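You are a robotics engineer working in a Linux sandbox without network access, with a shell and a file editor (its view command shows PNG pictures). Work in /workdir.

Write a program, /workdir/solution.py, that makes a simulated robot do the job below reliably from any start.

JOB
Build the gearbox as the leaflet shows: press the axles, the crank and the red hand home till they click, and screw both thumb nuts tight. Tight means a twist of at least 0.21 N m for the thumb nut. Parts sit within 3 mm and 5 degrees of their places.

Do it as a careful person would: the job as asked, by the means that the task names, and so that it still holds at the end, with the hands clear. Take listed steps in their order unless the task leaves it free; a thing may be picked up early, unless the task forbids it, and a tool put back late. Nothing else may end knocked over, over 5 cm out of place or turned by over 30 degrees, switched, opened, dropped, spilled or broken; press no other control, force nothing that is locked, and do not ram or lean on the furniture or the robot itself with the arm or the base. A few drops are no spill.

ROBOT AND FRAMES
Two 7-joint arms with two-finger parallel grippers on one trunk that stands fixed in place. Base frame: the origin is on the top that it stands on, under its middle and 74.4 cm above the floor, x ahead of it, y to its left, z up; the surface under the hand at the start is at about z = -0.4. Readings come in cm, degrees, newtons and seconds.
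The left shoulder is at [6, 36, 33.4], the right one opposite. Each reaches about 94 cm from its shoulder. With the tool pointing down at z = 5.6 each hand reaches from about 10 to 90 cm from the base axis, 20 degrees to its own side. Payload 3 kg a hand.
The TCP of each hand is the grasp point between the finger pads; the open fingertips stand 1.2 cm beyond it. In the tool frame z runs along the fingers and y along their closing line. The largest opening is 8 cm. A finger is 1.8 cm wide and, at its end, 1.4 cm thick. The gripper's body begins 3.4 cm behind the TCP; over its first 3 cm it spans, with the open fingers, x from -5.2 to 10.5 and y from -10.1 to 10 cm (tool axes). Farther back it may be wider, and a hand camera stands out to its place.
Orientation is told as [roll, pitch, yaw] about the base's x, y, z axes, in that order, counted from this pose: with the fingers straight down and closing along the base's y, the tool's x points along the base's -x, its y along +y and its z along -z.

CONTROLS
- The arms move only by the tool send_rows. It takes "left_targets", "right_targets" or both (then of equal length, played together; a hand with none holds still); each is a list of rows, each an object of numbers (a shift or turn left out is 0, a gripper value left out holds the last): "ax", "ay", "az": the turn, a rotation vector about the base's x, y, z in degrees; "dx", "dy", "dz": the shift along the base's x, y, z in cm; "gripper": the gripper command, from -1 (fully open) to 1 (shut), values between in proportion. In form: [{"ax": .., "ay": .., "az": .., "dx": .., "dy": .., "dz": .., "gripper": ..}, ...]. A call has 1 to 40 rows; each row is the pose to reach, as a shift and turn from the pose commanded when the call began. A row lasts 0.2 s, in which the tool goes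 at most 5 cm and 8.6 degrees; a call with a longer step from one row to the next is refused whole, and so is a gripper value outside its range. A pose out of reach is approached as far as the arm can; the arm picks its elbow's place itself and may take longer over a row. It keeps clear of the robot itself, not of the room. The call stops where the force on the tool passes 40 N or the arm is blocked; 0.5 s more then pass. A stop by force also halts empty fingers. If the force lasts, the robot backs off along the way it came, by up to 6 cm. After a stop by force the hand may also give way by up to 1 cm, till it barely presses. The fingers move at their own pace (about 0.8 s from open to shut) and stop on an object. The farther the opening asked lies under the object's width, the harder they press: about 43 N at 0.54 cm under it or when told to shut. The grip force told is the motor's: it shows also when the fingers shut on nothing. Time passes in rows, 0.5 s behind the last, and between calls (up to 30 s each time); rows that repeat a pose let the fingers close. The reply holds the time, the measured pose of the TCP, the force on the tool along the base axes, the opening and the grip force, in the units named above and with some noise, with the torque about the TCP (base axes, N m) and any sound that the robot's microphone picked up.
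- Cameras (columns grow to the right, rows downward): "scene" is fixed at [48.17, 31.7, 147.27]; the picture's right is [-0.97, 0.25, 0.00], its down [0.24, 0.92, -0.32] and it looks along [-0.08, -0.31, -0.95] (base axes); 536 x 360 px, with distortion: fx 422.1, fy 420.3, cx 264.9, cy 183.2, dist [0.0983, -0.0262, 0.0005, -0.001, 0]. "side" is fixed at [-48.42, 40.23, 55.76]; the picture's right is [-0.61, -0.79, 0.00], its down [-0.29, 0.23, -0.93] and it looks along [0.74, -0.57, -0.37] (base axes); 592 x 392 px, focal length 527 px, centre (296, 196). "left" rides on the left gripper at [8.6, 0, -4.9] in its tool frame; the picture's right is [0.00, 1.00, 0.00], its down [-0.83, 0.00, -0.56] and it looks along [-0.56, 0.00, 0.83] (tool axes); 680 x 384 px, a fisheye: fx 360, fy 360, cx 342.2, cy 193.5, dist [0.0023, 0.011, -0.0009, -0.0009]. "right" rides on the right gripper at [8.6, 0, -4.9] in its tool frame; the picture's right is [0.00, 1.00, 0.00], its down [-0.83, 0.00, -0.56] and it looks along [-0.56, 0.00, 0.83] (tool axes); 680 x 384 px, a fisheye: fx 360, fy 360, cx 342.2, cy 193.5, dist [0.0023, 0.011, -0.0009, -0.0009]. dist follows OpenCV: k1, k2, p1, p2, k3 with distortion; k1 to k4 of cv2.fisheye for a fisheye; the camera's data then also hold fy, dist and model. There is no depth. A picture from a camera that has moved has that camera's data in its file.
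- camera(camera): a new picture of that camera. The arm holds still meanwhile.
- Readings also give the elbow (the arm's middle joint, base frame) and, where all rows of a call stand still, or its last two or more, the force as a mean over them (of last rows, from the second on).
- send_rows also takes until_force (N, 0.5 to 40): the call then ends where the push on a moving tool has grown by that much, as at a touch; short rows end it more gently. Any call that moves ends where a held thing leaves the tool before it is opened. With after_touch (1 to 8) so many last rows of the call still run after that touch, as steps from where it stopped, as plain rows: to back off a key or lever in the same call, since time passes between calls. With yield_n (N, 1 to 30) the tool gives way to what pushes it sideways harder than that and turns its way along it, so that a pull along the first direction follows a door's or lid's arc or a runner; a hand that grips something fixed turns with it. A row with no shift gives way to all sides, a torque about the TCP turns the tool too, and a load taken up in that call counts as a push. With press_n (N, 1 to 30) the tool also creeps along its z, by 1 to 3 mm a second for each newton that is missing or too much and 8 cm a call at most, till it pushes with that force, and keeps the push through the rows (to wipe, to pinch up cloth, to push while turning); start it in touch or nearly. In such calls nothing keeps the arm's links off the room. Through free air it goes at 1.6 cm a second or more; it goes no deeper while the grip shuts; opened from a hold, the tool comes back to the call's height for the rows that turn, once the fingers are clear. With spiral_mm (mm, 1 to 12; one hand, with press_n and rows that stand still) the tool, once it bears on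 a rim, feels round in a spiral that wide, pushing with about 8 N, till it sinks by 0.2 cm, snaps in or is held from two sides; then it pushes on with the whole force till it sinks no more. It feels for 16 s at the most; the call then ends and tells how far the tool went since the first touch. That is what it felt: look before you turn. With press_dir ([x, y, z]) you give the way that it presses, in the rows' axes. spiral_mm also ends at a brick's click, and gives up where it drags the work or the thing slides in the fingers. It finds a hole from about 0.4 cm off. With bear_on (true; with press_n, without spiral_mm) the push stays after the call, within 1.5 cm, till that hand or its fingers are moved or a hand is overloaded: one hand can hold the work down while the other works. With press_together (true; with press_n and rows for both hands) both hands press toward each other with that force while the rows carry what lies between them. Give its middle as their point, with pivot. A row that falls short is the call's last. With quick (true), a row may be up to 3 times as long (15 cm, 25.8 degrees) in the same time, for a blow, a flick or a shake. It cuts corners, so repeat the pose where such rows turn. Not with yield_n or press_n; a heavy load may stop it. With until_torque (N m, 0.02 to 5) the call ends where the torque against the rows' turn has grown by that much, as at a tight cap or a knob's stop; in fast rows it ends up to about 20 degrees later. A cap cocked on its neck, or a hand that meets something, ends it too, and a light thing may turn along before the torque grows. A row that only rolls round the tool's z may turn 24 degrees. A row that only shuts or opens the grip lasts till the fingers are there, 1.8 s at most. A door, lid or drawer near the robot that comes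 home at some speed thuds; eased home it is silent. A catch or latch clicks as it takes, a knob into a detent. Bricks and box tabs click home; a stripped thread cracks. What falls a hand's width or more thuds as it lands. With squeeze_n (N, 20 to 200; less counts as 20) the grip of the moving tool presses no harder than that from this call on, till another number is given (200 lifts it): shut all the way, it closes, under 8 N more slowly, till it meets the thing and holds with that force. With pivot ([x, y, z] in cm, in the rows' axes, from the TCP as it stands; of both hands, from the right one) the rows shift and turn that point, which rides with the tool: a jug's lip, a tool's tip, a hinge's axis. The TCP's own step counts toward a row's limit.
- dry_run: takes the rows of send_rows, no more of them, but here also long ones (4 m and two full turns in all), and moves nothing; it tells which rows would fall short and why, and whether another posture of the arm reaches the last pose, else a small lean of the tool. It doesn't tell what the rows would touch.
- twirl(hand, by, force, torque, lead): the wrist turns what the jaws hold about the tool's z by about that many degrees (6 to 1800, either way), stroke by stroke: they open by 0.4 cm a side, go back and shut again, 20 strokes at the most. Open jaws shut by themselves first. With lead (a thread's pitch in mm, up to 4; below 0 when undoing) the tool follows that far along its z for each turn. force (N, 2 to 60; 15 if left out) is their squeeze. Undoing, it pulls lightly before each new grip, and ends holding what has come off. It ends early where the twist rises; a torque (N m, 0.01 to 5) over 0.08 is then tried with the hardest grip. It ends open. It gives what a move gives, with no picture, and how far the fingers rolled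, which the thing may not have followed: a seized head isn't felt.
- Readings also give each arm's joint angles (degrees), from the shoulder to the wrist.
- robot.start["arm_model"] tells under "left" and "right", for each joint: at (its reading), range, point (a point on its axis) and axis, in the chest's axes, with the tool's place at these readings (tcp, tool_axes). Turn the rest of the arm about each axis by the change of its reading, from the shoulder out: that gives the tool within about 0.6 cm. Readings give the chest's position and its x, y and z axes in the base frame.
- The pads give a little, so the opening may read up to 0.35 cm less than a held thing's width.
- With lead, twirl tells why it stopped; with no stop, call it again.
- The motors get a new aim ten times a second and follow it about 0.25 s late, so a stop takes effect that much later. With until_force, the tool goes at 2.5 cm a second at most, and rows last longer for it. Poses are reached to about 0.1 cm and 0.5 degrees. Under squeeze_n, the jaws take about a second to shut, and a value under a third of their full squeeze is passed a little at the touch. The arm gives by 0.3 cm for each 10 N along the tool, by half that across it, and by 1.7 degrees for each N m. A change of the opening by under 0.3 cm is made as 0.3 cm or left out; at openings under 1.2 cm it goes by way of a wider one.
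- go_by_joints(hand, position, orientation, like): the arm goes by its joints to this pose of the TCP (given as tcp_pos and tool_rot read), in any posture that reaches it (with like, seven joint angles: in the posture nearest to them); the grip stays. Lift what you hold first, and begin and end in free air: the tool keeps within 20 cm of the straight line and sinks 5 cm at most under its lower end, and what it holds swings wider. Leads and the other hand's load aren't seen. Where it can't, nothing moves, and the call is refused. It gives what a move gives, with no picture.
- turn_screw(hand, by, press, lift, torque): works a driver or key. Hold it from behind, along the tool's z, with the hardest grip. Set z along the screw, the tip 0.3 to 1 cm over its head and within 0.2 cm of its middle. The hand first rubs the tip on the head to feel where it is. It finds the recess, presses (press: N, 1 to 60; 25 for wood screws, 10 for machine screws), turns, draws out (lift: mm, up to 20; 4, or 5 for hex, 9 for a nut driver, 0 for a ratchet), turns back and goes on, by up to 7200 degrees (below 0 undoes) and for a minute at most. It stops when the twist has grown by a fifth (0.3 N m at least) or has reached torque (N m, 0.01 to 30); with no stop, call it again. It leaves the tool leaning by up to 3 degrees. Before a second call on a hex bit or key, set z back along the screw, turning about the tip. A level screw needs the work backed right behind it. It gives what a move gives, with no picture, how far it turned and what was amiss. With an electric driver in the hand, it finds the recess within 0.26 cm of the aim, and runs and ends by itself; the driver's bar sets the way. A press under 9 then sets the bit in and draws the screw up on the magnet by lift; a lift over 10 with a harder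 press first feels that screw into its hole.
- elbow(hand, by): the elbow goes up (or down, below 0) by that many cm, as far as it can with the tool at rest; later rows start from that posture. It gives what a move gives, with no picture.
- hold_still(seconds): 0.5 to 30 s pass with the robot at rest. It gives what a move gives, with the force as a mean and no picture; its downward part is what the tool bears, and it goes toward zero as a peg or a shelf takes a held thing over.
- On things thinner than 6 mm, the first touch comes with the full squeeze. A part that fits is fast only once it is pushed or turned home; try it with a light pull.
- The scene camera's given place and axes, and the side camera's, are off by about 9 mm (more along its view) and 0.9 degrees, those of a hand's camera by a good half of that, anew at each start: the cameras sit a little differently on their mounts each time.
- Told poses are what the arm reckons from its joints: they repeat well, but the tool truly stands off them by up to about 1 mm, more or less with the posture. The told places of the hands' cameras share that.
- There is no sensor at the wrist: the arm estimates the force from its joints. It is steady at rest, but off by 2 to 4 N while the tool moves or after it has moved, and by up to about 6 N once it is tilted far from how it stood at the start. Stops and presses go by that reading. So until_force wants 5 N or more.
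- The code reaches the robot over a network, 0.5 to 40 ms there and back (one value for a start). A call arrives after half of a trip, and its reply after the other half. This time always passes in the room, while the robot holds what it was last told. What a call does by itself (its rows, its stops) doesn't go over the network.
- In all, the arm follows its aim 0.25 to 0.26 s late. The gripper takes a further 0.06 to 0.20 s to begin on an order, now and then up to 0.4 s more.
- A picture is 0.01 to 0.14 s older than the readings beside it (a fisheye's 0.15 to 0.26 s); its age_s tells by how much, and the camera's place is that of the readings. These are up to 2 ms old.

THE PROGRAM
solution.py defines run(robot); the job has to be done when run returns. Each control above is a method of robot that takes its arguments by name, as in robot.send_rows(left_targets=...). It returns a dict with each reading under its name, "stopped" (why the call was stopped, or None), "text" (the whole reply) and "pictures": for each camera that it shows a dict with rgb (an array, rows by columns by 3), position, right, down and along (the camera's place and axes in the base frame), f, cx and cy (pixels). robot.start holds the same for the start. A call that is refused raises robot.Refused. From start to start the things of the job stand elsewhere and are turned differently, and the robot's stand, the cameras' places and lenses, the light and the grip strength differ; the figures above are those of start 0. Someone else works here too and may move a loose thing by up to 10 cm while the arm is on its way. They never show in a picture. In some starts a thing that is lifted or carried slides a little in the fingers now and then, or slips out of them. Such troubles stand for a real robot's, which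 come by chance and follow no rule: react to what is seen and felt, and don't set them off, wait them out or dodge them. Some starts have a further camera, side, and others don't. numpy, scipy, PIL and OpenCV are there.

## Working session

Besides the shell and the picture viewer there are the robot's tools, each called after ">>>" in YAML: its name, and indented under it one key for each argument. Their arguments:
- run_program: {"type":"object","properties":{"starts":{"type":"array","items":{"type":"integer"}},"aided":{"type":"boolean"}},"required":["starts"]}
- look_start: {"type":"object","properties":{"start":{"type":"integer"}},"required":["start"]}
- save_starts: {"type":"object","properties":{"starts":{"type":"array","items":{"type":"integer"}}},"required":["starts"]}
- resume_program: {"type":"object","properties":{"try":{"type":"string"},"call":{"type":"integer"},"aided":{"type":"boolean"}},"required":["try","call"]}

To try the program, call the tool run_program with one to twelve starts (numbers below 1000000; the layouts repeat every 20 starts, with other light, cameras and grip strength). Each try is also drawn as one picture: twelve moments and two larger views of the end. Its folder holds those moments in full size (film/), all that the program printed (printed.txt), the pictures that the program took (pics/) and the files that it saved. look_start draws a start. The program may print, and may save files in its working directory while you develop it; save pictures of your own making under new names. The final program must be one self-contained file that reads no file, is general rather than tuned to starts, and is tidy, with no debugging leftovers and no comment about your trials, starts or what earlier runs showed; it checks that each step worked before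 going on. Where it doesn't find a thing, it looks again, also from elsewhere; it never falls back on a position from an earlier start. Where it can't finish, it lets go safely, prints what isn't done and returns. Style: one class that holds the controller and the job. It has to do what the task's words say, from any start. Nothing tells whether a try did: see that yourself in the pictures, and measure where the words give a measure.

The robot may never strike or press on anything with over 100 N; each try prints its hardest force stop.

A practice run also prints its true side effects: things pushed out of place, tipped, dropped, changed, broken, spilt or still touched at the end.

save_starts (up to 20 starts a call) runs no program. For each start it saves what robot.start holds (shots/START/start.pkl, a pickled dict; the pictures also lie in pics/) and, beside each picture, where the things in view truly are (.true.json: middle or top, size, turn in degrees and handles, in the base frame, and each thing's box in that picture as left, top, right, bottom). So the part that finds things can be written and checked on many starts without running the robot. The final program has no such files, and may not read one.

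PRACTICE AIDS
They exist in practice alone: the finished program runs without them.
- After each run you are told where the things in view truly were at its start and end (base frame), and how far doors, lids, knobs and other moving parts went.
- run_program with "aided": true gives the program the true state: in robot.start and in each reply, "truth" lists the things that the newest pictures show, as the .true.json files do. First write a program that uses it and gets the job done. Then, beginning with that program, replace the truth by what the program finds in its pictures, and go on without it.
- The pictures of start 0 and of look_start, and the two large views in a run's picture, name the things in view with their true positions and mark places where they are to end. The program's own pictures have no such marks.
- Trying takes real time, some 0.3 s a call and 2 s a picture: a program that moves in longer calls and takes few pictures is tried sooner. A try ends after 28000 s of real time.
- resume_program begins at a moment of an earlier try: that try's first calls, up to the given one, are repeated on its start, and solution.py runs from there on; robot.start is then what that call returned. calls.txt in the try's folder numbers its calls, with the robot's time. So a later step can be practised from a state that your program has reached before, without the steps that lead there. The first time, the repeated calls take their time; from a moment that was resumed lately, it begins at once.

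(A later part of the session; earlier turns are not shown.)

```bash
cd /workdir && cat src/10_head.py src/15_things.py src/16_init.py src/30_kin.py
```

```text
"""Builds the gearbox of the leaflet with two arms and their hand cameras.

Lengths are in cm, angles in degrees and forces in N. Places are in the robot's base frame,
and a pose is a 4 x 4 matrix.
"""
import re
from contextlib import suppress
from heapq import merge
from itertools import islice, product
from types import SimpleNamespace

import cv2
import numpy as np
from scipy.sparse.csgraph import dijkstra
from scipy.spatial import ConvexHull
from scipy.spatial.transform import Rotation


class GearboxBuilder:
    """The controller (kinematics, collision checks, moves, vision) and the assembly job."""

    # ------------------------------------------------------------------ the robot
    HANDS = ("left", "right")
    SIDE = {"left": 1, "right": -1}
    DOWN = np.diag([-1.0, 1.0, -1.0, 1.0])
    # Modified Denavit-Hartenberg rows: length, sine of the twist, offset.
    LINKS = ((0, 0, 0), (0, -1, 0), (0, 1, 31.6), (8.25, 1, 0), (-8.25, -1, 38.4), (0, 1, 0), (8.8, 1, 0))
    TOOL_LENGTH = 20.7
    JOINT_SIGN = {"left": np.array([-1, 1, -1, -1, -1, -1, -1]), "right": np.array([1, 1, 1, -1, 1, -1, 1])}
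    JOINT_ZERO = np.array([0, 0, 0, 0, 0, 180, 0])
    # Balls that cover an arm: link, centre in the link's frame, radius.
    ARM = np.array([
        (0, -1, 0, -28.4, 8), (0, -7, 0, -29, 9),
        (1, 0, -7.5, 0, 6), (1, 0, -3, -6, 5.5), (1, 0, 0, -12, 6), (1, 0, 0, -18, 7.5),
        (2, 0, 0, 0, 6), (2, 0, 0, 7.5, 6), (2, 0, -7, 3, 6), (2, 0, -12, 0, 6), (2, 0, -17, 0, 6),
        (3, 0, 0, -10, 6), (3, 0, 0, -6, 5), (3, 8, 6, 0, 5.5), (3, 8, 0, 0, 5.5),
        (4, -8, 9.5, 0, 6), (4, 0, 0, 6, 5.5), (4, -8, 6, 0, 5.5), (4, -8.25, 16.4, 0, 6),
        (5, 0, 7.5, 0, 5.5), (5, 0, 4, -17, 4), (6, 0, 0, 0, 5), (6, 8.8, -1, 0, 4.8), (6, 8.8, 3.5, 0, 5.2),
        (7, 0, 0, 7, 4.8)])
    # Balls that cover the gripper's body and its camera, in the tool frame.
    PALM = np.array(
        [(0, y, -5.7, 2.3) for y in range(-8, 9, 2)] + [(0, y, -9.5, 3.0) for y in (-7.4, -3.7, 0, 3.7, 7.4)]
        + [(x, y, -4.4, 1.0) for x in (-1, 1) for y in (-9.2, 9.2)]
        + [(0, -6.5, -13, 2.8), (0, 6.5, -13, 2.8), (9.0, 0, -7.0, 2.0), (5.5, 0, -7.5, 1.5), (-3.5, 0, -7.2, 2.2)]
        + [(x, y, z, 0.7) for x, z in ((8.75, -5.05), (-4.7, -5.05)) for y in (-1.2, 1.2)])
    # The robot keeps its grippers out of a drum round each arm's foot: its radius, its bottom and its top.
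    DRUM = (10.42, 3.0, 14.5)
    MAST = np.array(
        [(0, 0, 1, 6.2), (0, 0, 5, 6.0)] + [(x, y, 11.2, 2.2) for x in (3.5, 6.8) for y in (-1.5, 1.5)]
        + [(-4.5, 0, 11.5, 3.5), (-9.5, 0, 12, 4.5)] + [(-0.21 * z, 0, 12 + z, 3.0) for z in range(0, 90, 4)])
    # Corners of a generous hull round one finger, from its pad outward.
    FINGER = np.array([(x, y, z) for x in (-1.4, 1.4) for y, z in ((-0.2, 1.6), (1.9, 1.6), (-0.2, -3.4), (3.6, -3.4))])
    # The corner of each open finger that faces the camera, and the middle of the pads along the tool.
    TIPS = {"neutral": [np.array([(0.87, 4.05 * side, 0.93), (0.87, 5.45 * side, 0.93), (0.87, 5.45 * side, -0.55)])
                        for side in (1, -1)]}
    CAMERA = (8.6, 0, -4.9)
    PAD = 0.35
    GIVE = 0.03
    MOST_STRAIN = 4.0
    # Leans of the tool about the fingers' closing line; at those over zero the camera is on the upper side.
    TILTS = (0, 20, -20, 32, -32, 41, -41, 50, 56)

    # ------------------------------------------------------------------ the things
    # A colour is where all its rows are positive. A row weighs log(R/G), log(G/B) and log brightness,
    # each taken relative to the table's wood, and adds a constant.
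    COLOURS = {
        "any": ((0, 0, 0, 1),),
        "wood": ((1, 0, 0, .06), (-1, 0, 0, .06), (0, 1, 0, .1), (0, -1, 0, .1)),
        "beech": ((1, .2, 0, -.052), (-1, 0, 0, .2), (-1, .6, 0, .075), (0, -1, -.15, .27)),
        "grey": ((-.5, -.85, 0, -.17), (0, 1, 0, .55), (1, -.6, 0, .2), (-1, .6, 0, .09), (0, 0, .3, .3)),
        "neutral": ((-.5, -.85, 0, -.1), (0, 1, 0, .55)),
        "steel": ((-.5, -.85, 0, -.14), (0, 1, 0, .55)),
        "blue": ((0, -1, 0, -.5),),
        "green": ((-1, .6, 0, -.3),),
        "orange": ((1, -.17, 0, -.22), (-.4, 1, 0, .2), (.6, .5, .1, -.15)),
        "red": ((1, -.6, 0, -.48), (.4, -1, 0, -.2)),
        "brass": ((0, 1, .15, -.27), (-1, .17, 0, .2), (1, 0, 0, .2)),
        "brown": ((1, -.6, 0, -.085), (-1, .6, 0, .35), (0, 0, -.3, -.04), (-1, 0, 0, .36)),
        "black": ((0, -.3, -.3, -.35), (1, -.6, 0, .2), (-1, .6, 0, .12), (0, 1, 0, .6), (0, -1, 0, .3))}
    COLOURS["white"] = COLOURS["grey"]
    FOOT_PLATE = 0.2
    PLATE = 2.0
    HOLES = (-8.175, -2.725, 2.725, 8.175)
    STUDS = (-14.48, 14.48)
    STUD_TOP = 10.8
    SLOTS = (-6, -2, 2, 6)
    # The studs' pitch, and the twist in N m that a nut has to resist: 0.21 and a margin for the reading.
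    PITCH, TIGHT = 0.125, 0.3
    # Where a hole is felt for, in turn: along the fingers' pads, where a part may be off most, and across them.
    PECKS = ((0, 0), (0.2, 0), (-0.2, 0), (0, 0.18), (0, -0.18), (0.4, 0), (-0.4, 0),
             (0.25, 0.2), (-0.25, -0.2), (0.25, -0.2), (-0.25, 0.2), (0.6, 0), (-0.6, 0))
    # Turns at which a wheel is tried, ever finer, over the pitch of its 24 teeth.
    MESHING = (0, 7.5, -3.75, 3.75, -5.6, -1.9, 1.9, 5.6)
    # The map of the table has cells of 1 cm and reaches this far each way from the robot.
    MAP = 130
    # The leaflet leans back from its lower edge by at least this slope, and is no higher than this.
    LEAN, LEAFLET_TOP = 0.4, 28.5
    # The leaflet's steps: the part, its place along the base, the height of its foot over the table
    # where it meets its hole or pin and where it is home, and how it goes on.
    STEPS = (
        [("axle", x, 2.0, 0.8, "press") for x in HOLES]
        + [(f"{size} collar", x, 8.1, 2.0, "slide") for size, x in zip(("short", "short", "medium", "tall"), HOLES)]
        + [("pinion", HOLES[0], 8.1, 3.0, "slide"), ("white gear", HOLES[1], 8.1, 3.0, "mesh"),
           ("blue gear", HOLES[2], 8.1, 4.1, "mesh"), ("green gear", HOLES[3], 8.1, 5.2, "mesh")]
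        + [("sleeve", x, 10.8, 2.0, "slide") for x in STUDS]
        + [("bridge", 0.0, 10.8, 7.35, "slide"), ("ring", HOLES[3], 10.5, 8.35, "slide")]
        + [("nut", x, 10.8, 8.35, "screw") for x in STUDS]
        + [("crank", HOLES[0], 9.9, 8.87, "press"), ("red hand", HOLES[3], 10.5, 9.52, "press")])

    class Setback(Exception):
        """A try did not work out: what went wrong, and the things that have to be looked for."""

    def __init__(self, robot):
        self.robot, self.state = robot, robot.start
        self.random = np.random.default_rng(0)
        model = robot.start["arm_model"]
        self.shoulder = {hand: np.add(robot.start["chest position"], model[hand]["point"][0]) for hand in self.HANDS}
        self.limits = {hand: np.array(model[hand]["range"]) for hand in self.HANDS}
        self.seating = {hand: np.eye(4) for hand in self.HANDS}
        self.aim = {hand: self.tool(hand) for hand in self.HANDS}
        self.barred = {hand: [] for hand in self.HANDS}
        self.tints = {hand: [] for hand in self.HANDS}
        self.kinds = self.catalogue()
        self.parts, self.base, self.load = [], None, None
        self.clicked = False
        self.steps = [SimpleNamespace(name=name, x=x, entry=entry, home=home, how=how)
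                      for name, x, entry, home, how in self.STEPS]
        self.table = -0.5
        self.wood = np.zeros((2 * self.MAP, 2 * self.MAP), np.uint8)
        self.margin = np.full(self.wood.shape, -99.0)
        self.free = np.array([(self.shoulder[hand] + 14 * self.toward(angle) - (back, 0, 0))[:2]
                              for hand in self.HANDS for angle in range(0, 360, 45) for back in (0, 20)])
        self.walls = self.backward = None
        for hand in self.HANDS:
            self.widen_room(self.robot_balls(hand, self.joints(hand))[:, :2])

    # ================================================================== geometry
    @staticmethod
    def pose(at=(0, 0, 0), yaw=0.0, pitch=0.0, roll=0.0):
        matrix = np.eye(4)
        matrix[:3, :3] = Rotation.from_euler("xyz", (roll, pitch, yaw), degrees=True).as_matrix()
        matrix[:3, 3] = at
        return matrix

    @staticmethod
    def shifted(pose, by):
        moved = pose.copy()
        moved[:3, 3] += by
        return moved

    @classmethod
    def raised(cls, pose, by):
        return cls.shifted(pose, (0, 0, by))

    @staticmethod
    def apply(pose, points):
        return np.asarray(points, float) @ pose[:3, :3].T + pose[:3, 3]

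    @staticmethod
    def heading(vector):
        return float(np.degrees(np.arctan2(vector[1], vector[0])))

    @staticmethod
    def toward(angle):
        return np.array([np.cos(np.radians(angle)), np.sin(np.radians(angle)), 0.0])

    @staticmethod
    def wrap(angle, period=360.0):
        return (angle + period / 2) % period - period / 2

    @staticmethod
    def apart(first, second):
        """Distance of two places as seen from above."""
        return float(np.hypot(first[0] - second[0], first[1] - second[1]))

    # ================================================================== kinematics
    def frames(self, hand, joints):
        """Frames of the shoulder, the seven links and the tool, for each row of joint readings."""
        angles = np.radians(np.atleast_2d(joints) * self.JOINT_SIGN[hand] + self.JOINT_ZERO)
        chain = [np.tile(self.shifted(np.eye(4), self.shoulder[hand]), (len(angles), 1, 1))]
        for angle, (length, twist, offset) in zip(angles.T, self.LINKS):
            flat = 1 - abs(twist)
            turn = np.tile(np.eye(4), (len(angles), 1, 1))
            turn[:, 0, 0] = turn[:, 1, 1] = np.cos(angle)
            turn[:, 1, 0], turn[:, 0, 1], turn[:, 2, 3] = np.sin(angle), -np.sin(angle), offset
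            link = np.array([[1, 0, 0, length], [0, flat, -twist, 0], [0, twist, flat, 0], [0, 0, 0, 1]])
            chain.append(chain[-1] @ link @ turn)
        chain.append(chain[-1] @ self.raised(np.diag([-1.0, -1, 1, 1]), self.TOOL_LENGTH))
        return np.stack(chain, 1)

    def postures(self, hand, tool):
        """All postures for a tool pose, by branch and by the swing of the wrist about the tool's axis.

        Returns their joint readings (NaN where there is none) and their swings; 0 is the plain posture.
        """
        upper, bend, fore, crook = self.LINKS[2][2], self.LINKS[3][0], self.LINKS[4][2], self.LINKS[6][0]
        axis = tool[:3, 2]
        line = tool[:3, 3] - self.TOOL_LENGTH * axis - self.shoulder[hand]
        plain = np.cross(axis, (-line[1], line[0], 0))
        plain /= np.linalg.norm(plain)
        swing = np.radians(np.arange(-180, 180, 5))[:, None]
        x6 = np.cos(swing) * plain + np.sin(swing) * np.cross(axis, plain)
        wrist = line - crook * x6
        first, second = np.hypot(upper, bend), np.hypot(fore, bend)

        def dot(a, b):
            return (a * b).sum(-1, keepdims=True)

        found = []
        with np.errstate(invalid="ignore"):
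            q4 = (np.arccos((first ** 2 + second ** 2 - dot(wrist, wrist)) / (2 * first * second))
                  - np.pi - np.arctan2(bend, upper) - np.arctan2(bend, fore))
            across = upper * np.sin(q4) + bend * np.cos(q4) - bend
            along = upper * np.cos(q4) - bend * np.sin(q4) + fore
            out, up = dot(wrist, x6), -dot(wrist, axis)
            q7 = np.arctan2(dot(x6, tool[:3, 1]), -dot(x6, tool[:3, 0]))
            for flip, mirror in product((1, -1), repeat=2):
                q6 = (np.arctan2(out, up) + flip * np.arccos(along / np.hypot(out, up))) % (2 * np.pi)
                y4, x5 = np.sin(q6) * x6 - np.cos(q6) * axis, np.cos(q6) * x6 + np.sin(q6) * axis
                x4 = (wrist - along * y4) / across
                q5 = np.arctan2(-dot(x5, np.cross(x4, y4)), dot(x5, x4))
                x3, z3 = np.cos(q4) * x4 - np.sin(q4) * y4, np.sin(q4) * x4 + np.cos(q4) * y4
                q1, q2 = np.arctan2(mirror * z3[:, 1:2], mirror * z3[:, :1]), mirror * np.arccos(z3[:, 2:])
                y2 = np.hstack([-np.sin(q1), np.cos(q1), 0 * q1])
                q3 = np.arctan2(dot(x3, y2), dot(x3, np.cross(y2, z3)))
                found.append(np.hstack([q1, q2, q3, q4, q5, q6, q7]))
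        joints = (np.degrees(np.vstack(found)) - self.JOINT_ZERO) * self.JOINT_SIGN[hand]
        middle = self.limits[hand][6].mean()
        joints[:, 6] = middle + self.wrap(joints[:, 6] - middle)
        return joints, np.tile(np.degrees(swing[:, 0]), 4)

    def slack(self, hand, joints):
        """How far each joint is from its nearer end."""
        return np.minimum(joints - self.limits[hand][:, 0], self.limits[hand][:, 1] - joints)

    def joints(self, hand):
        return np.array(self.state[f"{hand}_joint angles"], float)

    def tool(self, hand):
        return self.pose(self.state[f"{hand}_tcp_pos"], *self.state[f"{hand}_tool_rot"][::-1]) @ self.DOWN

    def opening(self, hand):
        return float(self.state[f"{hand}_opening"])

    def force(self, hand):
        return np.array(self.state[f"{hand}_ft_force"], float)

    def other(self, hand):
        return self.HANDS[hand == self.HANDS[0]]

    # ================================================================== collision checks
    def tool_balls(self, tools, opening, load=()):
        """Balls over the gripper, its fingers and its load, for each tool pose."""
        finger = np.array([(-0.3, 0.7, 0.45, 0.75), (0.3, 0.7, 0.45, 0.75), (0, 1.0, -0.7, 1.0), (0, 1.7, -2.4, 1.2)])
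        finger[:, 1] += opening / 2
        local = np.vstack([self.PALM, finger, finger * (1, -1, 1, 1), np.reshape(load, (-1, 4))])
        centres = np.einsum("nij,bj->nbi", tools[:, :3, :3], local[:, :3]) + tools[:, None, :3, 3]
        return centres, local[:, 3]

    def arm_balls(self, frames):
        links = frames[:, self.ARM[:, 0].astype(int)]
        return np.einsum("nbij,bj->nbi", links[..., :3, :3], self.ARM[:, 1:4]) + links[..., :3, 3], self.ARM[:, 4]

    def robot_balls(self, hand, joints):
        """Rows of centre and radius that cover an arm in one posture, with room to spare round what moves."""
        frames = self.frames(hand, joints)
        (arm, arm_radii), (tool, tool_radii) = self.arm_balls(frames), self.tool_balls(frames[:, -1], 8.0)
        return np.vstack([np.c_[arm[0], arm_radii + 1.2 * (self.ARM[:, 0] > 0)], np.c_[tool[0], tool_radii + 1.2]])

    @staticmethod
    def ball_gap(centres, radii, others, other_radii):
        offsets = centres[:, :, None] - others[..., None, :, :]
        return (np.sqrt(np.einsum("...i,...i", offsets, offsets)) - radii[:, None] - other_radii).min((1, 2))

    @staticmethod
    def block_gaps(points, blocks):
        x, y, yaw, half_length, half_width, rounding, top = blocks.T
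        dx, dy = points[:, :1] - x, points[:, 1:2] - y
        cos, sin = np.cos(np.radians(yaw)), np.sin(np.radians(yaw))
        beside = np.hypot(np.maximum(np.abs(dx * cos + dy * sin) - half_length, 0),
< truncated lines 281-288 >
...ght, height - self.LEAFLET_TOP)
        gaps = np.min([height + 0.3, leaflet, -(centres[..., :2] @ self.walls[:, :2].T + self.walls[:, 2]).max(-1)], 0)
        if len(blocks):
            low = centres[..., 2] - radii < blocks[:, -1].max() + 4
            gaps[low] = np.minimum(gaps[low], self.block_gaps(centres[low], blocks))
        return (gaps - radii).min(1)

    def clearance(self, hand, joints, scene, opening, load=()):
        """Room to spare in each posture: below zero something would be touched."""
        frames = self.frames(hand, joints)
        arm, arm_radii = self.arm_balls(frames)
        tool, tool_radii = self.tool_balls(frames[:, -1], opening, load)
        link = self.ARM[:, 0]
        trunk, outer, wrist = link <= 2, link >= 3, link >= 5
        radius, bottom, top = self.DRUM
        beside = np.min([np.linalg.norm(tool[..., :2] - shoulder[:2], axis=2) for shoulder in self.shoulder.values()], 0)
        other, mast = ((balls[:, :3], balls[:, 3]) for balls in (scene.balls, self.MAST))
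        return np.min([
            (np.max([beside - radius, bottom - tool[..., 2], tool[..., 2] - top], 0) - tool_radii).min(1) * 2,
            self.room_gap(tool, tool_radii, scene.blocks) - 0.2,
            self.room_gap(arm[:, outer], arm_radii[outer], scene.blocks) - 1.5,
            self.ball_gap(tool, tool_radii, arm[:, trunk], arm_radii[trunk]) - 1.6,
            self.ball_gap(arm[:, wrist], arm_radii[wrist], arm[:, trunk], arm_radii[trunk]) - 2.0,
            self.ball_gap(tool, tool_radii, *other) - 1.6,
            self.ball_gap(arm[:, outer], arm_radii[outer], *other) - 2.3,
            self.ball_gap(tool, tool_radii, *mast) + 0.3,
            self.ball_gap(arm[:, outer], arm_radii[outer], *mast) - 1.0], 0)

    def scene(self, hand, blocks=None):
        """What an arm has to keep clear of: the things and the other arm, or some blocks and that arm parked."""
        other = self.other(hand)
        if blocks is None:
            return SimpleNamespace(balls=self.robot_balls(other, self.joints(other)), blocks=self.blocks())
        return SimpleNamespace(balls=self.robot_balls(other, self.rest_posture(other)), blocks=blocks)

    def widen_room(self, places):
        """The room is convex, so everything between places known to be free is free too."""
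        points = np.vstack([self.free, places])
        hull = ConvexHull(points)
        self.free = points[hull.vertices]
        self.walls = hull.equations - (0, 0, 2.0)
        lengths = np.linalg.norm(points[hull.simplices[:, 0]] - points[hull.simplices[:, 1]], axis=1)
        self.backward = self.walls[(lengths * (self.walls[:, 0] > 0.7)).argmax(), :2]

    # ================================================================== planning
    def rest_posture(self, hand):
        """The arm drawn in and up, and turned as far away from the other as the walls allow."""
        postures = np.array([(inward, -30, 0, 90, 0, 130, 0) for inward in range(-40, 41, 10)], float)
        room = self.room_gap(*self.tool_balls(self.frames(hand, postures)[:, -1], 8.0), ())
        return postures[np.minimum(room, 3).argmax()]

    def usable(self, hand, joints):
        """Which postures keep away from the joints' ends, from a stretched elbow and from a flipped wrist."""
        return (self.slack(hand, joints).min(1) > 1.5) & (joints[:, 3] > 38) & (np.abs(joints[:, 4]) < 110)

    def nearest_posture(self, hand, tool, like):
        joints = self.postures(hand, tool)[0]
        joints = joints[self.usable(hand, joints)]
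        return joints[np.abs(joints - like).sum(1).argmin()] if len(joints) else None

    def trace(self, hand, joints, tools, scene, opening):
        """The postures in which an arm follows some tool poses, as far as it can."""
        postures = [joints]
        for tool in tools:
            joints = self.nearest_posture(hand, tool, joints)
            if (joints is None or np.abs(joints - postures[-1]).max() > 35
                    or self.clearance(hand, joints, scene, opening)[0] < 0):
                break
            postures.append(joints)
        return postures[1:]

    def stations(self, hand, options, blocks=None):
        """Yields those options whose short way the tool can follow, the easiest first.

        Each gets its hand, the posture at the head of its way, and a cost for strain and tight room.
        """
        rated, scene, done = [], self.scene(hand, blocks), set()
        fixed = np.vstack([scene.balls + (0, 0, 0, 1.8), self.MAST])
        for option in options:
            centres, radii = self.tool_balls(np.array(option.way), option.opening)
            if self.room_gap(centres, radii, scene.blocks).min() < 0.2:
                continue
            room = min((self.block_gaps(centres[-1], scene.blocks) - radii).min(),
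                       self.ball_gap(centres, radii, fixed[:, :3], fixed[:, 3]).min() / 6)
            joints, swing = self.postures(hand, option.way[-1])
            strain = (np.minimum(np.abs(swing) / 20, 2.5) + np.abs(joints[:, 2]) / 120
                      + np.maximum(1 - self.slack(hand, joints) / (12, 12, 12, 5, 12, 8, 25), 0).sum(1)
                      + np.maximum(65 - joints[:, 3], 0) / 20 + 1.5 * np.clip(1 - room, 0, 1)
                      + sum(np.maximum(1.5 - np.abs(joints - barred).max(1) / 30, 0) for barred in self.barred[hand]))
            cost = option.cost + strain + np.abs(joints - self.joints(hand)).max(1) / 900
            order = np.flatnonzero(self.usable(hand, joints) & (strain < self.MOST_STRAIN))
            order = order[cost[order].argsort()]
            rated += [(cost[order[rank]], option, joints[order[rank]]) for rank in (0, 1, 4, 7, 12) if rank < len(order)]
        for cost, option, joints in sorted(rated, key=lambda row: row[0]):
            postures = [] if id(option) in done else self.trace(hand, joints, option.way[::-1], scene, option.opening)
            if len(postures) == len(option.way):
                done.add(id(option))
                yield SimpleNamespace(**{**vars(option), "hand": hand, "joints": postures[-1], "cost": cost})

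    def route(self, hand, goal):
        """Postures that lead from here to the goal by straight joint moves without touching anything, if any do."""
        start, scene, opening = self.joints(hand), self.scene(hand), self.opening(hand)
        load = self.load.balls if self.carries(hand) else ()
        nodes = [start, goal]
        for end in (start, goal):
            tool = self.frames(hand, end)[0, -1]
            facing = self.heading(tool[:3, 3] - self.shoulder[hand])
            for (lean, fold), spin in product(((-8, 140), (-5, 115), (-30, 140), (20, 105), (3, 143), (12, 128)),
                                              (start[6], goal[6])):
                nodes.append([-self.SIDE[hand] * facing, lean, 0, fold, 0, 180 - lean - fold, spin])
            for out, up in product((-10, 0, 6, 12), (0, 7, 14)):
                near = self.nearest_posture(hand, self.shifted(tool, self.toward(facing) * out + (0, 0, up)), end)
                if near is not None and (out or up):
                    nodes.append(near)
        mix = self.random.random((120, 1))
        nodes = np.vstack([nodes, start + mix * (goal - start) + self.random.normal(0, 22, (120, 7))])
        room = self.clearance(hand, nodes, scene, opening, load)
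        keep = (room > 1.0) & (self.slack(hand, nodes).min(1) > 2) & (nodes[:, 3] > 35)
        keep[:2] = True
        nodes, room = nodes[keep], room[keep]
        length = np.linalg.norm((nodes[:, None] - nodes) * (1, 1, 0.7, 0.8, 0.4, 0.4, 0.2), axis=2) + 15
        length[:, 2:] += 10 * np.maximum(3 - room[2:], 0)
        if len(load):
            length += 3 * np.maximum(self.frames(hand, nodes)[:, -1, 2, 3] - 18, 0)
        cleared = set()
        for _ in range(400):
            before = dijkstra(length, indices=0, return_predecessors=True)[1]
            if before[1] < 0:
                break
            path = [1]
            while path[0]:
                path.insert(0, before[path[0]])
            for a, b in zip(path, path[1:]):
                if (a, b) not in cleared:
                    share = np.linspace(0, 1, int(length[a, b] / 2))
                    wanted = np.minimum(np.minimum(room[a] + 2 * share, room[b] + 2 * (1 - share)) - 0.4, 1.5)
                    between = nodes[a] + share[:, None] * (nodes[b] - nodes[a])
                    if (self.clearance(hand, between, scene, opening, load) < wanted).any():
                        length[a, b] = 0
                        break
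                    cleared.add((a, b))
            else:
                return nodes[path]
        return []

    # ================================================================== moves
    def call(self, control, **arguments):
        """Runs one of the robot's controls, keeps its readings, listens for a click and watches a carried part."""
        self.state = getattr(self.robot, control)(**arguments)
        self.clicked |= bool(re.search("snap|click", str(self.state.get("heard"))))
        if self.load:
            hand, part = self.load.hand, self.load.part
            if abs(self.opening(hand) - self.load.width) > 0.4:
                self.aim[hand], self.load.width = self.tool(hand), self.opening(hand)
                self.load = self.load if self.squeezes(hand) else None
                raise self.Setback(f"the {part.name} slipped", part)
            if self.squeezes(hand):
                part.pose = self.tool(hand) @ self.load.held

    def squeezes(self, hand):
        return self.opening(hand) > 0.3 and self.state[f"{hand}_finger_force"] > 5

    def carries(self, hand):
        return bool(self.load) and self.load.hand == hand

    def go_to(self, stations):
        """Takes an arm to the first of some stations that it gets to, with the other arm out of the way."""
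        for station in islice(stations, 4):
            hand = station.hand
            if not self.carries(hand) and abs(self.opening(hand) - station.opening) > 0.15:
                self.grip(hand, station.opening)
            self.park(self.other(hand))
            if self.travel(hand, station.joints):
                return station
            self.barred[hand].append(station.joints)
        raise self.Setback("the arm did not get there")

    def travel(self, hand, goal):
        """Takes an arm to a posture through free air; tells whether it got there."""
        if np.abs(goal - self.joints(hand)).max() < 0.3:
            return True
        route = self.route(hand, goal)
        for start, end in zip(route, route[1:]):
            before = self.joints(hand)
            if not self.swing(hand, start, end):
                self.swing(hand, self.joints(hand), before)
                return False
        return len(route) > 0

    def swing(self, hand, start, end, halvings=3):
        """One straight joint move, made in halves if the tool's path bulges or sags, or is long under a load.

        If the robot refuses it, or the arm has strayed into another posture, the tool follows the same path in rows.
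        """
        tools = self.frames(hand, np.linspace(start, end, int(np.abs(end - start).sum() / 3) + 2))[:, -1]
        path, middle = tools[:, :3, 3], (start + end) / 2
        bulge = np.linalg.norm(path - np.linspace(path[0], path[-1], len(path)), axis=1).max()
        if halvings and (bulge > 16 or path[:, 2].min() < path[[0, -1], 2].min() - 3.5
                         or self.carries(hand) and self.apart(path[0], path[-1]) > 25):
            return self.swing(hand, start, middle, halvings - 1) and self.swing(hand, middle, end, halvings - 1)
        if np.abs(self.joints(hand) - start).max() < 10:
            turn = Rotation.from_matrix((tools[-1] @ self.DOWN)[:3, :3]).as_euler("xyz", degrees=True)
            with suppress(self.robot.Refused):
                self.call("go_by_joints", hand=hand, position=path[-1].tolist(), orientation=turn.tolist(), like=end.tolist())
                return self.arrived(hand, tools[-1])
        return all(self.follow(hand, tools[first:first + 40]) for first in range(1, len(tools), 40))

    def arrived(self, hand, goal):
        """Whether the last move reached its goal; notes the pose from which the next rows count."""
        miss = np.linalg.norm(self.tool(hand)[:3, 3] - goal[:3, 3])
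        give = self.GIVE * np.linalg.norm(self.force(hand))
        there = not self.state["stopped"] and miss < 0.3 + 1.5 * give
        self.aim[hand] = goal if there else self.tool(hand)
        return there

    def park(self, hand):
        posture = self.rest_posture(hand)
        return np.abs(self.joints(hand) - posture).max() < 5 or self.travel(hand, posture)

    @staticmethod
    def difference(goal, start):
        """The shift and the turn that lead from one pose to another."""
        turn = Rotation.from_matrix(goal[:3, :3] @ start[:3, :3].T).as_rotvec(degrees=True)
        return np.r_[goal[:3, 3] - start[:3, 3], turn]

    def rows(self, hand, poses):
        ways = (self.difference(pose, self.aim[hand]).tolist() for pose in poses)
        return {f"{hand}_targets": [dict(zip(("dx", "dy", "dz", "ax", "ay", "az"), way)) for way in ways]}

    def follow(self, hand, poses, **options):
        """Leads the tool through some poses, one for each row; tells whether it got to the last."""
        self.call("send_rows", **self.rows(hand, poses), **options)
        return self.arrived(hand, poses[-1])

    def move(self, hand, goal, pace=2.5, **options):
        """Moves the tool straight to a pose, so far in each row; tells whether it got there."""
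        start, way = self.aim[hand], self.difference(goal, self.aim[hand])
        count = int(np.clip(np.ceil(max(np.linalg.norm(way[:3]) / pace, np.linalg.norm(way[3:]) / 8)), 1, 40))
        there = self.follow(hand, [self.nudged(start, way * (row + 1) / count) for row in range(count)], **options)
        if "on the row's line" in (self.state["stopped"] or ""):
            gone = self.difference(self.tool(hand), start)[:3] @ way[:3] / max(way[:3] @ way[:3], 1e-4)
            self.aim[hand] = self.nudged(start, way * np.clip(gone, 0, 1))
        return there

    def above(self, hand, pose):
        return self.tool(hand)[2, 3] - pose[2, 3]

    def lower(self, hand, goal, pace, force=7):
        """Goes down to a pose, unless a touch stops the tool twice at one height; returns how far over it that is."""
        last = np.inf
        for _ in range(8):
            if self.move(hand, goal, pace, until_force=force) or self.above(hand, goal) > last - 0.1:
                break
            last = self.above(hand, goal)
            self.move(hand, self.raised(goal, last + 0.25))
        return self.above(hand, goal)

    def grip(self, hand, opening, **options):
        self.call("send_rows", **{f"{hand}_targets": [{"gripper": float(np.clip(1 - opening / 4, -1, 1))}]}, **options)
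```

```bash
cd /workdir && cat src/50_plan.py src/18_kinds.py
```

```text
    # ================================================================== choosing how to take a part
    def way_to(self, tool, lift=3.0):
        """The way by which the tool comes down to a pose, and leaves it."""
        above = self.raised(tool, lift)
        return [self.shifted(above, -4 * tool[:3, 2]), above, tool]

    def holds(self, part):
        """Ways to close the fingers on a part: its pose once held, the pads' place and heading, its width there."""
        def hold(at, yaw, width, cost=0.0, swivel=0):
            place = self.apply(pose, at)
            return SimpleNamespace(pose=self.pose(place, swivel) @ self.shifted(pose, -place), place=place, yaw=yaw + swivel,
                                   width=width, span=width + abs(swivel) / 19, cost=cost + abs(swivel) / 25)

        kind = part.kind
        for pose in (part.pose, part.pose @ self.pose((0, 0, kind.height), roll=180))[:kind.ends]:
            facing = self.heading(pose[:3, 2])
            if kind.ends == 2 and pose[2, 2] < -0.5:
                continue
            if abs(pose[2, 2]) > 0.995 or part.name == "bridge":
                for shift, skew in product(kind.shifts, kind.skews):
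                    yield hold((shift, 0, kind.grip), self.heading(pose[:3, 0]) + skew, kind.width, abs(shift) / 6)
            elif part.name == "crank" or pose[2, 2] < -0.5:
                line = self.toward(facing + 90) @ pose[:3, :3]
                across = kind.corners @ line
                yield hold(line * (across.min() + across.max()) / 2 + (0, 0, 1.45), facing, np.ptp(across))
            else:
                for swivel in (0, 25, -25, 50, -50) if kind.top > 3 else (0,):
                    yield hold((0, 0, kind.grip + 0.3), facing, kind.width, 0, swivel)
                    if part.name == "axle":
                        yield hold((0, 0, 4.2), facing, kind.width, 0.7, swivel)
            ends = [(0, kind.top)] + [(3.33, kind.height)] * (part.name == "crank")
            for (x, length), swivel in product(ends, (0, 30, -30)) if abs(pose[2, 2]) < 0.2 else ():
                yield hold((x, 0, length / 2), facing + 90, length, length / 8, swivel)

    def hang(self, tool):
        """How far the fingers' corners and the gripper's body reach down from the middle of the pads."""
        return (0.85 * abs(tool[2, 2]) + 0.9 * abs(tool[2, 0]),
                (self.PALM[:, 3] - (self.PALM[:, :3] - (0, 0, self.PAD)) @ tool[2, :3]).max())

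    def grasps(self, part, tilt, play=0.0):
        """The holds of a part as options for the tool, which leans about the fingers' closing line.

        A tool that leans far may also stay back a little and hold the part with the tips of its pads.
        """
        heights = self.apply(part.pose, part.kind.corners)[:, 2]
        floor = max(heights.min(), self.table)
        lift = max([3 + 1.5 * bool(self.holders_of(part.pose))]
                   + [self.table + step.entry + 1 - floor for step in self.steps if self.on_pin(part.pose, step)])
        for hold, turn, back in product(self.holds(part), (0, 180), (0, 0.4, 0.7) if tilt > 45 else (0,)):
            tool = self.pose(hold.place + back * self.toward(hold.yaw + turn), hold.yaw + turn, tilt) @ self.DOWN
            corner, body = self.hang(tool)
            tool[2, 3] = max(tool[2, 3] + (corner - 0.85 - back) * (hold.pose[2, 2] > 0.995),
                             floor + 0.05 + corner, self.table + 0.1 + body)
            if tool[2, 3] - corner + back < heights.max() - 0.45 and hold.span < 7.6:
                tool = self.shifted(tool, -self.PAD * tool[:3, 2])
                held = np.linalg.inv(tool) @ hold.pose
                yield SimpleNamespace(part=part, pose=hold.pose, held=held, width=hold.width, tilt=tilt,
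                                      way=self.way_to(tool, lift), opening=min(hold.span + play, 8),
                                      sags=np.linalg.norm(held[:3, 3]) > 8, cost=hold.cost + (tilt / 36) ** 2 + 2 * back)

    def pickups(self, hand, part, tilt, blocks):
        """The stations at which a hand can take a part; of a round one that stands, only the best."""
        alike = part.kind.turns == 1 and abs(part.pose[2, 2]) > 0.995
        for play in (1.8, 0.7):
            found = list(islice(self.stations(hand, self.grasps(part, tilt, play), blocks), 1 if alike else None))
            if found:
                break
        return found

    def all_pickups(self, part, blocks):
        return (pickup for tilt, hand in product(self.TILTS, self.HANDS) for pickup in self.pickups(hand, part, tilt, blocks))

    def in_reach(self, part, blocks):
        return any(not pickup.sags for pickup in self.all_pickups(part, blocks))

    def pushes(self, part):
        """Yields options for the tool to push a part into reach with one fingertip."""
        corners, others, everything = self.apply(part.pose, part.kind.corners), self.blocks(part), self.blocks()
        floor, middle = max(corners[:, 2].min(), self.table), self.middle(part)
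        for turn in range(0, 360, 90 if part.name == "bridge" else 20):
            line = self.toward(self.heading(part.pose[:3, 0]) + turn)
            gaps = [self.block_gaps(np.vstack([corners, middle]) + far * line, others[others[:, -1] > floor]).min()
                    for far in range(19)]
            ends = (far for far in range(3, 19, 3) if min(gaps[1:far + 1]) > min(gaps[0], 0.3)
                    and self.in_reach(self.part(part.name, self.shifted(part.pose, (far - 1) * line), 1), others))
            behind = ((corners - middle) @ line).min() - 1.5
            for far, yaw, tilt, side in product(islice(ends, 1), range(0, 360, 15), self.TILTS, (0, 1, -1)):
                tool = self.pose(middle * (1, 1, 0), yaw, tilt) @ self.DOWN @ self.pose((0, 4.7 * side, -0.7))
                corner, body = self.hang(tool)
                tool[2, 3] = max(floor + 0.15 + corner, self.table + 0.1 + body) - self.PAD * tool[2, 2]
                way = self.way_to(self.shifted(tool, behind * line))
                if (self.table + 0.4 + body - corner < middle[2] + 0.2
                        and self.room_gap(*self.tool_balls(np.array(way), 8 * abs(side)), everything).min() > 0.2):
                    way += [self.shifted(way[-1], gone * line) for gone in np.linspace(0, far + 0.6, 4)[1:]]
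                    yield SimpleNamespace(way=way, opening=8 * abs(side), shift=far * line,
                                          cost=far / 6 + abs(self.wrap(yaw - self.heading(line), 90)) / 30)

    def seat(self, step, turn=0.0):
        return self.pose((step.x, 0, step.home), turn)

    def on_pin(self, pose, step):
        """Whether a part in some pose is, at any depth, on the pin or in the hole of a step."""
        pose = np.linalg.inv(self.base.pose) @ pose
        return pose[2, 2] > 0.95 and self.apart(pose[:3, 3], (step.x, 0)) < 1.15 and pose[2, 3] < step.entry - 0.1

    def approach(self, step, held, turn):
        """Tool poses for a step: over its hole or pin, at its mouth, and as far down as the hand may follow."""
        home = self.base.pose @ self.seat(step, turn) @ np.linalg.inv(held)
        mouth = self.raised(home, step.entry - step.home)
        return [self.raised(mouth, 3), mouth, self.raised(home, max(self.table + step.entry - 2.9 - home[2, 3], 0))]

    def deliveries(self, hand, step, held, blocks):
        """Yields the stations at which a hand that holds a part so can do a step, the best first."""
        kind = self.kinds[step.name]
        turns = {1: range(0, 360, 15), 2: (0, 180)}.get(kind.turns, (0,)) if self.rightable(held) else ()
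        return self.stations(hand, [SimpleNamespace(way=self.approach(step, held, turn), opening=kind.width + 1,
                                                    turn=turn, cost=max(0.6 + held[2, 2], 0)) for turn in turns], blocks)

    @staticmethod
    def rightable(held):
        """Whether leaning the tool brings a part that is held so upright."""
        return held[2, 2] < -0.05 and abs(held[1, 2]) < 0.2

    def free_spots(self, part, hands, blocks):
        """Yields bare places of the table, some way apart; first the roomy ones near the part and in easy reach."""
        spots = np.array(list(product(range(4, 70, 2), range(-84, 85, 2), [self.table])))
        room = np.min([self.block_gaps(spots, blocks), self.margin[self.cells(spots)] - 6, np.hypot(*spots.T[:2]) - 16,
                       cv2.distanceTransform(self.wood, cv2.DIST_L2, 5)[self.cells(spots)]], 0) - part.kind.width / 2
        strain = np.max([np.abs(np.hypot(*(spots - self.shoulder[hand]).T[:2]) - 52) for hand in hands], 0)
        cost = np.linalg.norm(spots - part.pose[:3, 3], axis=1) - 8 * np.minimum(room, 6) + 5 * np.maximum(strain - 16, 0)
        cost[(room < 2) | (strain > 28)] = np.inf
        while cost.min() < np.inf:
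            spot = spots[cost.argmin()]
            cost[np.linalg.norm(spots - spot, axis=1) < 5] = np.inf
            yield spot

    def setdowns(self, pickup, held, taker):
        """Yields stations at which a held part can be put down for a hand to take it anew: upright, or else lying."""
        part, kind = pickup.part, pickup.part.kind
        blocks, outline = self.blocks(part, True), self.balls(kind)[:, :3]
        pitches = {np.degrees(np.arctan2(held[0, 2], -held[2, 2])).clip(-41, 66), pickup.tilt, -24, -35, 50, 56}
        leans = {pitch: np.degrees(np.arccos((self.pose(pitch=pitch) @ self.DOWN @ held)[2, 2].clip(-1, 1))) for pitch in pitches}
        standing = {pitch: lean / 40 for pitch, lean in leans.items() if lean < kind.sway}
        lying = {pitch: 3 + (lean - 90) ** 2 / 800 for pitch, lean in leans.items()
                 if abs(lean - 90) < 36 and (pitch == pickup.tilt or abs(held[1, 2]) < 0.2)}
        for costs, hand, tilt in (standing, taker.hand, taker.tilt), (lying, taker.hand, -20), (lying, pickup.hand, -20):
            for spot in islice(self.free_spots(part, (pickup.hand, hand), blocks), 40 * bool(costs)):
                options = []
                for pitch, turn in product(costs, range(0, 360, 30)):
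                    tool = self.pose(yaw=self.heading(pickup.way[-1][:3, 1]) + turn, pitch=pitch) @ self.DOWN
                    foot = self.apply(tool @ held, kind.corners)[:, 2].min()
                    tool[:3, 3] = (*(spot - (tool @ held)[:3, 3])[:2], self.table + 0.1 - foot)
                    under = self.apply(tool @ held, outline) * (1, 1, 0)
                    if self.block_gaps(under, blocks).min() > 2 and self.wood[self.cells(under)].all():
                        options.append(SimpleNamespace(way=self.way_to(tool), opening=min(pickup.width + 1.2, 8),
                                                       cost=costs[pitch]))
                for station in islice(self.stations(pickup.hand, options, blocks), 1 + 3 * (kind.turns > 1)):
                    station.pose = station.way[-1] @ held
                    if costs is standing:
                        station.pose = self.pose((*station.pose[:2, 3], self.table), self.heading(station.pose[:3, 0]))
                    onward = self.pickups(hand, self.part(part.name, station.pose, 1), tilt, blocks)
                    if any(self.rightable(each.held) for each in onward):
                        yield station

    def takers(self, step, blocks):
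        """For each hand that can do a step with a part taken upright, the easiest lean of its tool."""
        model = self.part(step.name, self.pose((0, 0, self.table)), 1)
        for hand in self.HANDS:
            best = SimpleNamespace(cost=np.inf)
            for tilt in self.TILTS:
                for grasp in islice(self.grasps(model, tilt), 1 if model.kind.turns == 1 else None):
                    for delivery in islice(self.deliveries(hand, step, grasp.held, blocks), int(grasp.cost < best.cost)):
                        if grasp.cost + 1.5 * delivery.cost < best.cost:
                            best = SimpleNamespace(hand=hand, tilt=tilt, cost=grasp.cost + 1.5 * delivery.cost)
            if best.cost < np.inf:
                yield best

    def plan(self, step, parts):
        """The best pickup of one of some parts for a step, and the taker for whom to put it down first, if any."""
        least, best, pickups = np.inf, (None, None), []
        for part in parts:
            blocks = self.blocks(part)
            for tilt, hand in product(self.TILTS + (-10, -24) * bool(part.pose[2, 2] < 0.95), self.HANDS):
                for pickup in self.pickups(hand, part, tilt, blocks) if (tilt / 36) ** 2 + 0.2 < least else ():
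                    pickups.append(pickup)
                    for delivery in islice(self.deliveries(hand, step, pickup.held, blocks), 1):
                        askew = pickup.pose[2, 2] < 0.995 or pickup.pose[2, 3] > self.table + 3.5 or pickup.sags
                        cost = pickup.cost + 1.5 * delivery.cost + 4 * (askew and part.kind.sway > 0)
                        if cost < least and pickup.width == part.kind.width:
                            least, best = cost, (pickup, None)
        takers = list(self.takers(step, self.blocks(parts[0]))) if least > 1.5 else []
        for pickup, taker in sorted(product(pickups, takers), key=lambda pair: (
                not self.rightable(pair[0].held), pair[0].cost + pair[1].cost)):
            cost = 1.2 + pickup.cost + taker.cost
            if cost + 0.3 + 3 * (not self.rightable(pickup.held)) < least:
                for setdown in islice(self.setdowns(pickup, pickup.held, taker), 1):
                    if cost + setdown.cost < least:
                        least, best = cost + setdown.cost, (pickup, taker)
        return best

    # ================================================================== the kit
    def catalogue(self):
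        """Every kind of thing: its coloured solids (z is its axis, 0 its foot) and the ways it can lie."""
        cylinder, box = self.cylinder, self.box

        def kind(count, shape, hold=(0, 0), rests=((0, 0),), falls=(), **traits):
            corners = np.vstack([np.vstack(solids) for solids in shape.values()])
            colour, solids = next(iter(shape.items()))
            cue = np.vstack(solids)

            def resting(pitch, roll=0):
                pose = self.pose(pitch=pitch, roll=roll)
                return self.raised(pose, -self.apply(pose, corners)[:, 2].min() * bool(pitch or roll))

            return SimpleNamespace(**{**dict(
                count=count, shape=shape, grip=hold[0], width=hold[1], corners=corners, colour=colour,
                height=corners[:, 2].max(), top=corners[np.hypot(*corners.T[:2]) < 2.5, 2].max(initial=0), length=np.ptp(cue, axis=0).max(),
                rests=[resting(*angles) for angles in rests], falls=[resting(*np.atleast_1d(angles)) for angles in falls],
                middle=(solids[0].mean(0) + (cue.min(0) + cue.max(0)) / 2) / 2,
                area=ConvexHull(cue, qhull_options="QJ").area / 4,
                turns=1, shifts=(0,), skews=range(-75, 91, 15), mirror=0.0, ends=1, sway=35, straddle=0.0), **traits})

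        def turned(colour, *steps):
            return {colour: [cylinder(radius, 0, top) for radius, top in steps]}

        label = box((9.5, 15.5), (-4.7, -2.9), (self.PLATE + 0.04,))
        pointer = np.array([(x, y, z) for x, y in ((0.9, 0.4), (0.9, -0.4), (2.35, 0)) for z in (0, 0.45)])
        bearings = [cylinder(0.97 if 5 < abs(x) < 10 else 0.46, 1, 1, x) for x in self.HOLES + self.STUDS]
        return {
            "base": kind(1, {"green": [label], "orange": [label * (-1, 1, 1)],
                             "grey": [box((-16.5, 16.5), (-5, 5), (self.PLATE,))],
                             "any": [cylinder(0.43, self.PLATE, self.PLATE, x) for x in self.HOLES]}, turns=2),
            "holder": kind(1, {"beech": [box((-8.5, 8.5), (-2.5, 2.5), (0, 3))]}, turns=2),
            "axle": kind(4, turned("steel", (0.39, 7.45)), (5.8, 0.8), rests=(), falls=(90,), mirror=7.45, ends=2, sway=-1),
            "short collar": kind(2, turned("brass", (0.9, 1.0)), (1.0, 1.8), falls=(90,), ends=2),
            "medium collar": kind(1, turned("brass", (0.9, 2.1)), (1.5, 1.8), falls=(90,), ends=2, sway=24),
            "tall collar": kind(1, turned("brass", (0.9, 3.2)), (2.5, 1.8), falls=(90,), ends=2, sway=16),
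            "pinion": kind(1, turned("orange", (1.85, 1), (0.9, 5.6), (0.5, 6.85)), (4.6, 1.8), falls=(103,), sway=24),
            "white gear": kind(1, turned("white", (3.55, 1), (1.05, 4.3)), (3.4, 2.1), falls=(130,), straddle=1.3),
            "blue gear": kind(1, turned("blue", (3.55, 1), (1.05, 3.2)), (3.1, 2.1), falls=(141,), straddle=1.3),
            "green gear": kind(1, turned("green", (3.55, 1), (0.9, 4.05), (0.5, 5.3)), (3.1, 1.8), falls=(127,)),
            "sleeve": kind(2, turned("black", (1.1, 5.35)), (4.7, 2.2), falls=(90,), ends=2, sway=12, straddle=1.3),
            "bridge": kind(1, {"brown": [box((-16.45, 16.45), (-1.58, 1.58), (0, 1))], "any": bearings}, (1.0, 3.2),
                           turns=2, shifts=(0, 3, -3, 6, -6, 10, -10, 15, -15), skews=(0,)),
            "ring": kind(1, turned("brass", (2.5, 0.9)), (1.0, 5.0), straddle=2.6),
            "nut": kind(2, {"brass": [cylinder(1.48, 0.5, 1.6), cylinder(0.7, 0, 0.6)]}, (1.2, 3.0),
                        falls=(90, 180), sway=20, straddle=1.3),
            "crank": kind(1, {"orange": [cylinder(1.1, 0, 1.6), box((0, 3.92), (-0.65, 0.65), (0, 0.6))],
                              "black": [cylinder(0.57, 0.6, 2.8, 3.33)]}, (1.6, 2.2), ((6.5, 90), (6.5, -90), (0, 0)),
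                          turns=8, skews=range(-45, 46, 15)),
            "red hand": kind(1, {"red": [cylinder(1.1, 0, 1.6), pointer]}, (1.45, 2.2),
                             falls=((28, 90), (28, -90), (0, 180)), turns=12)}
```

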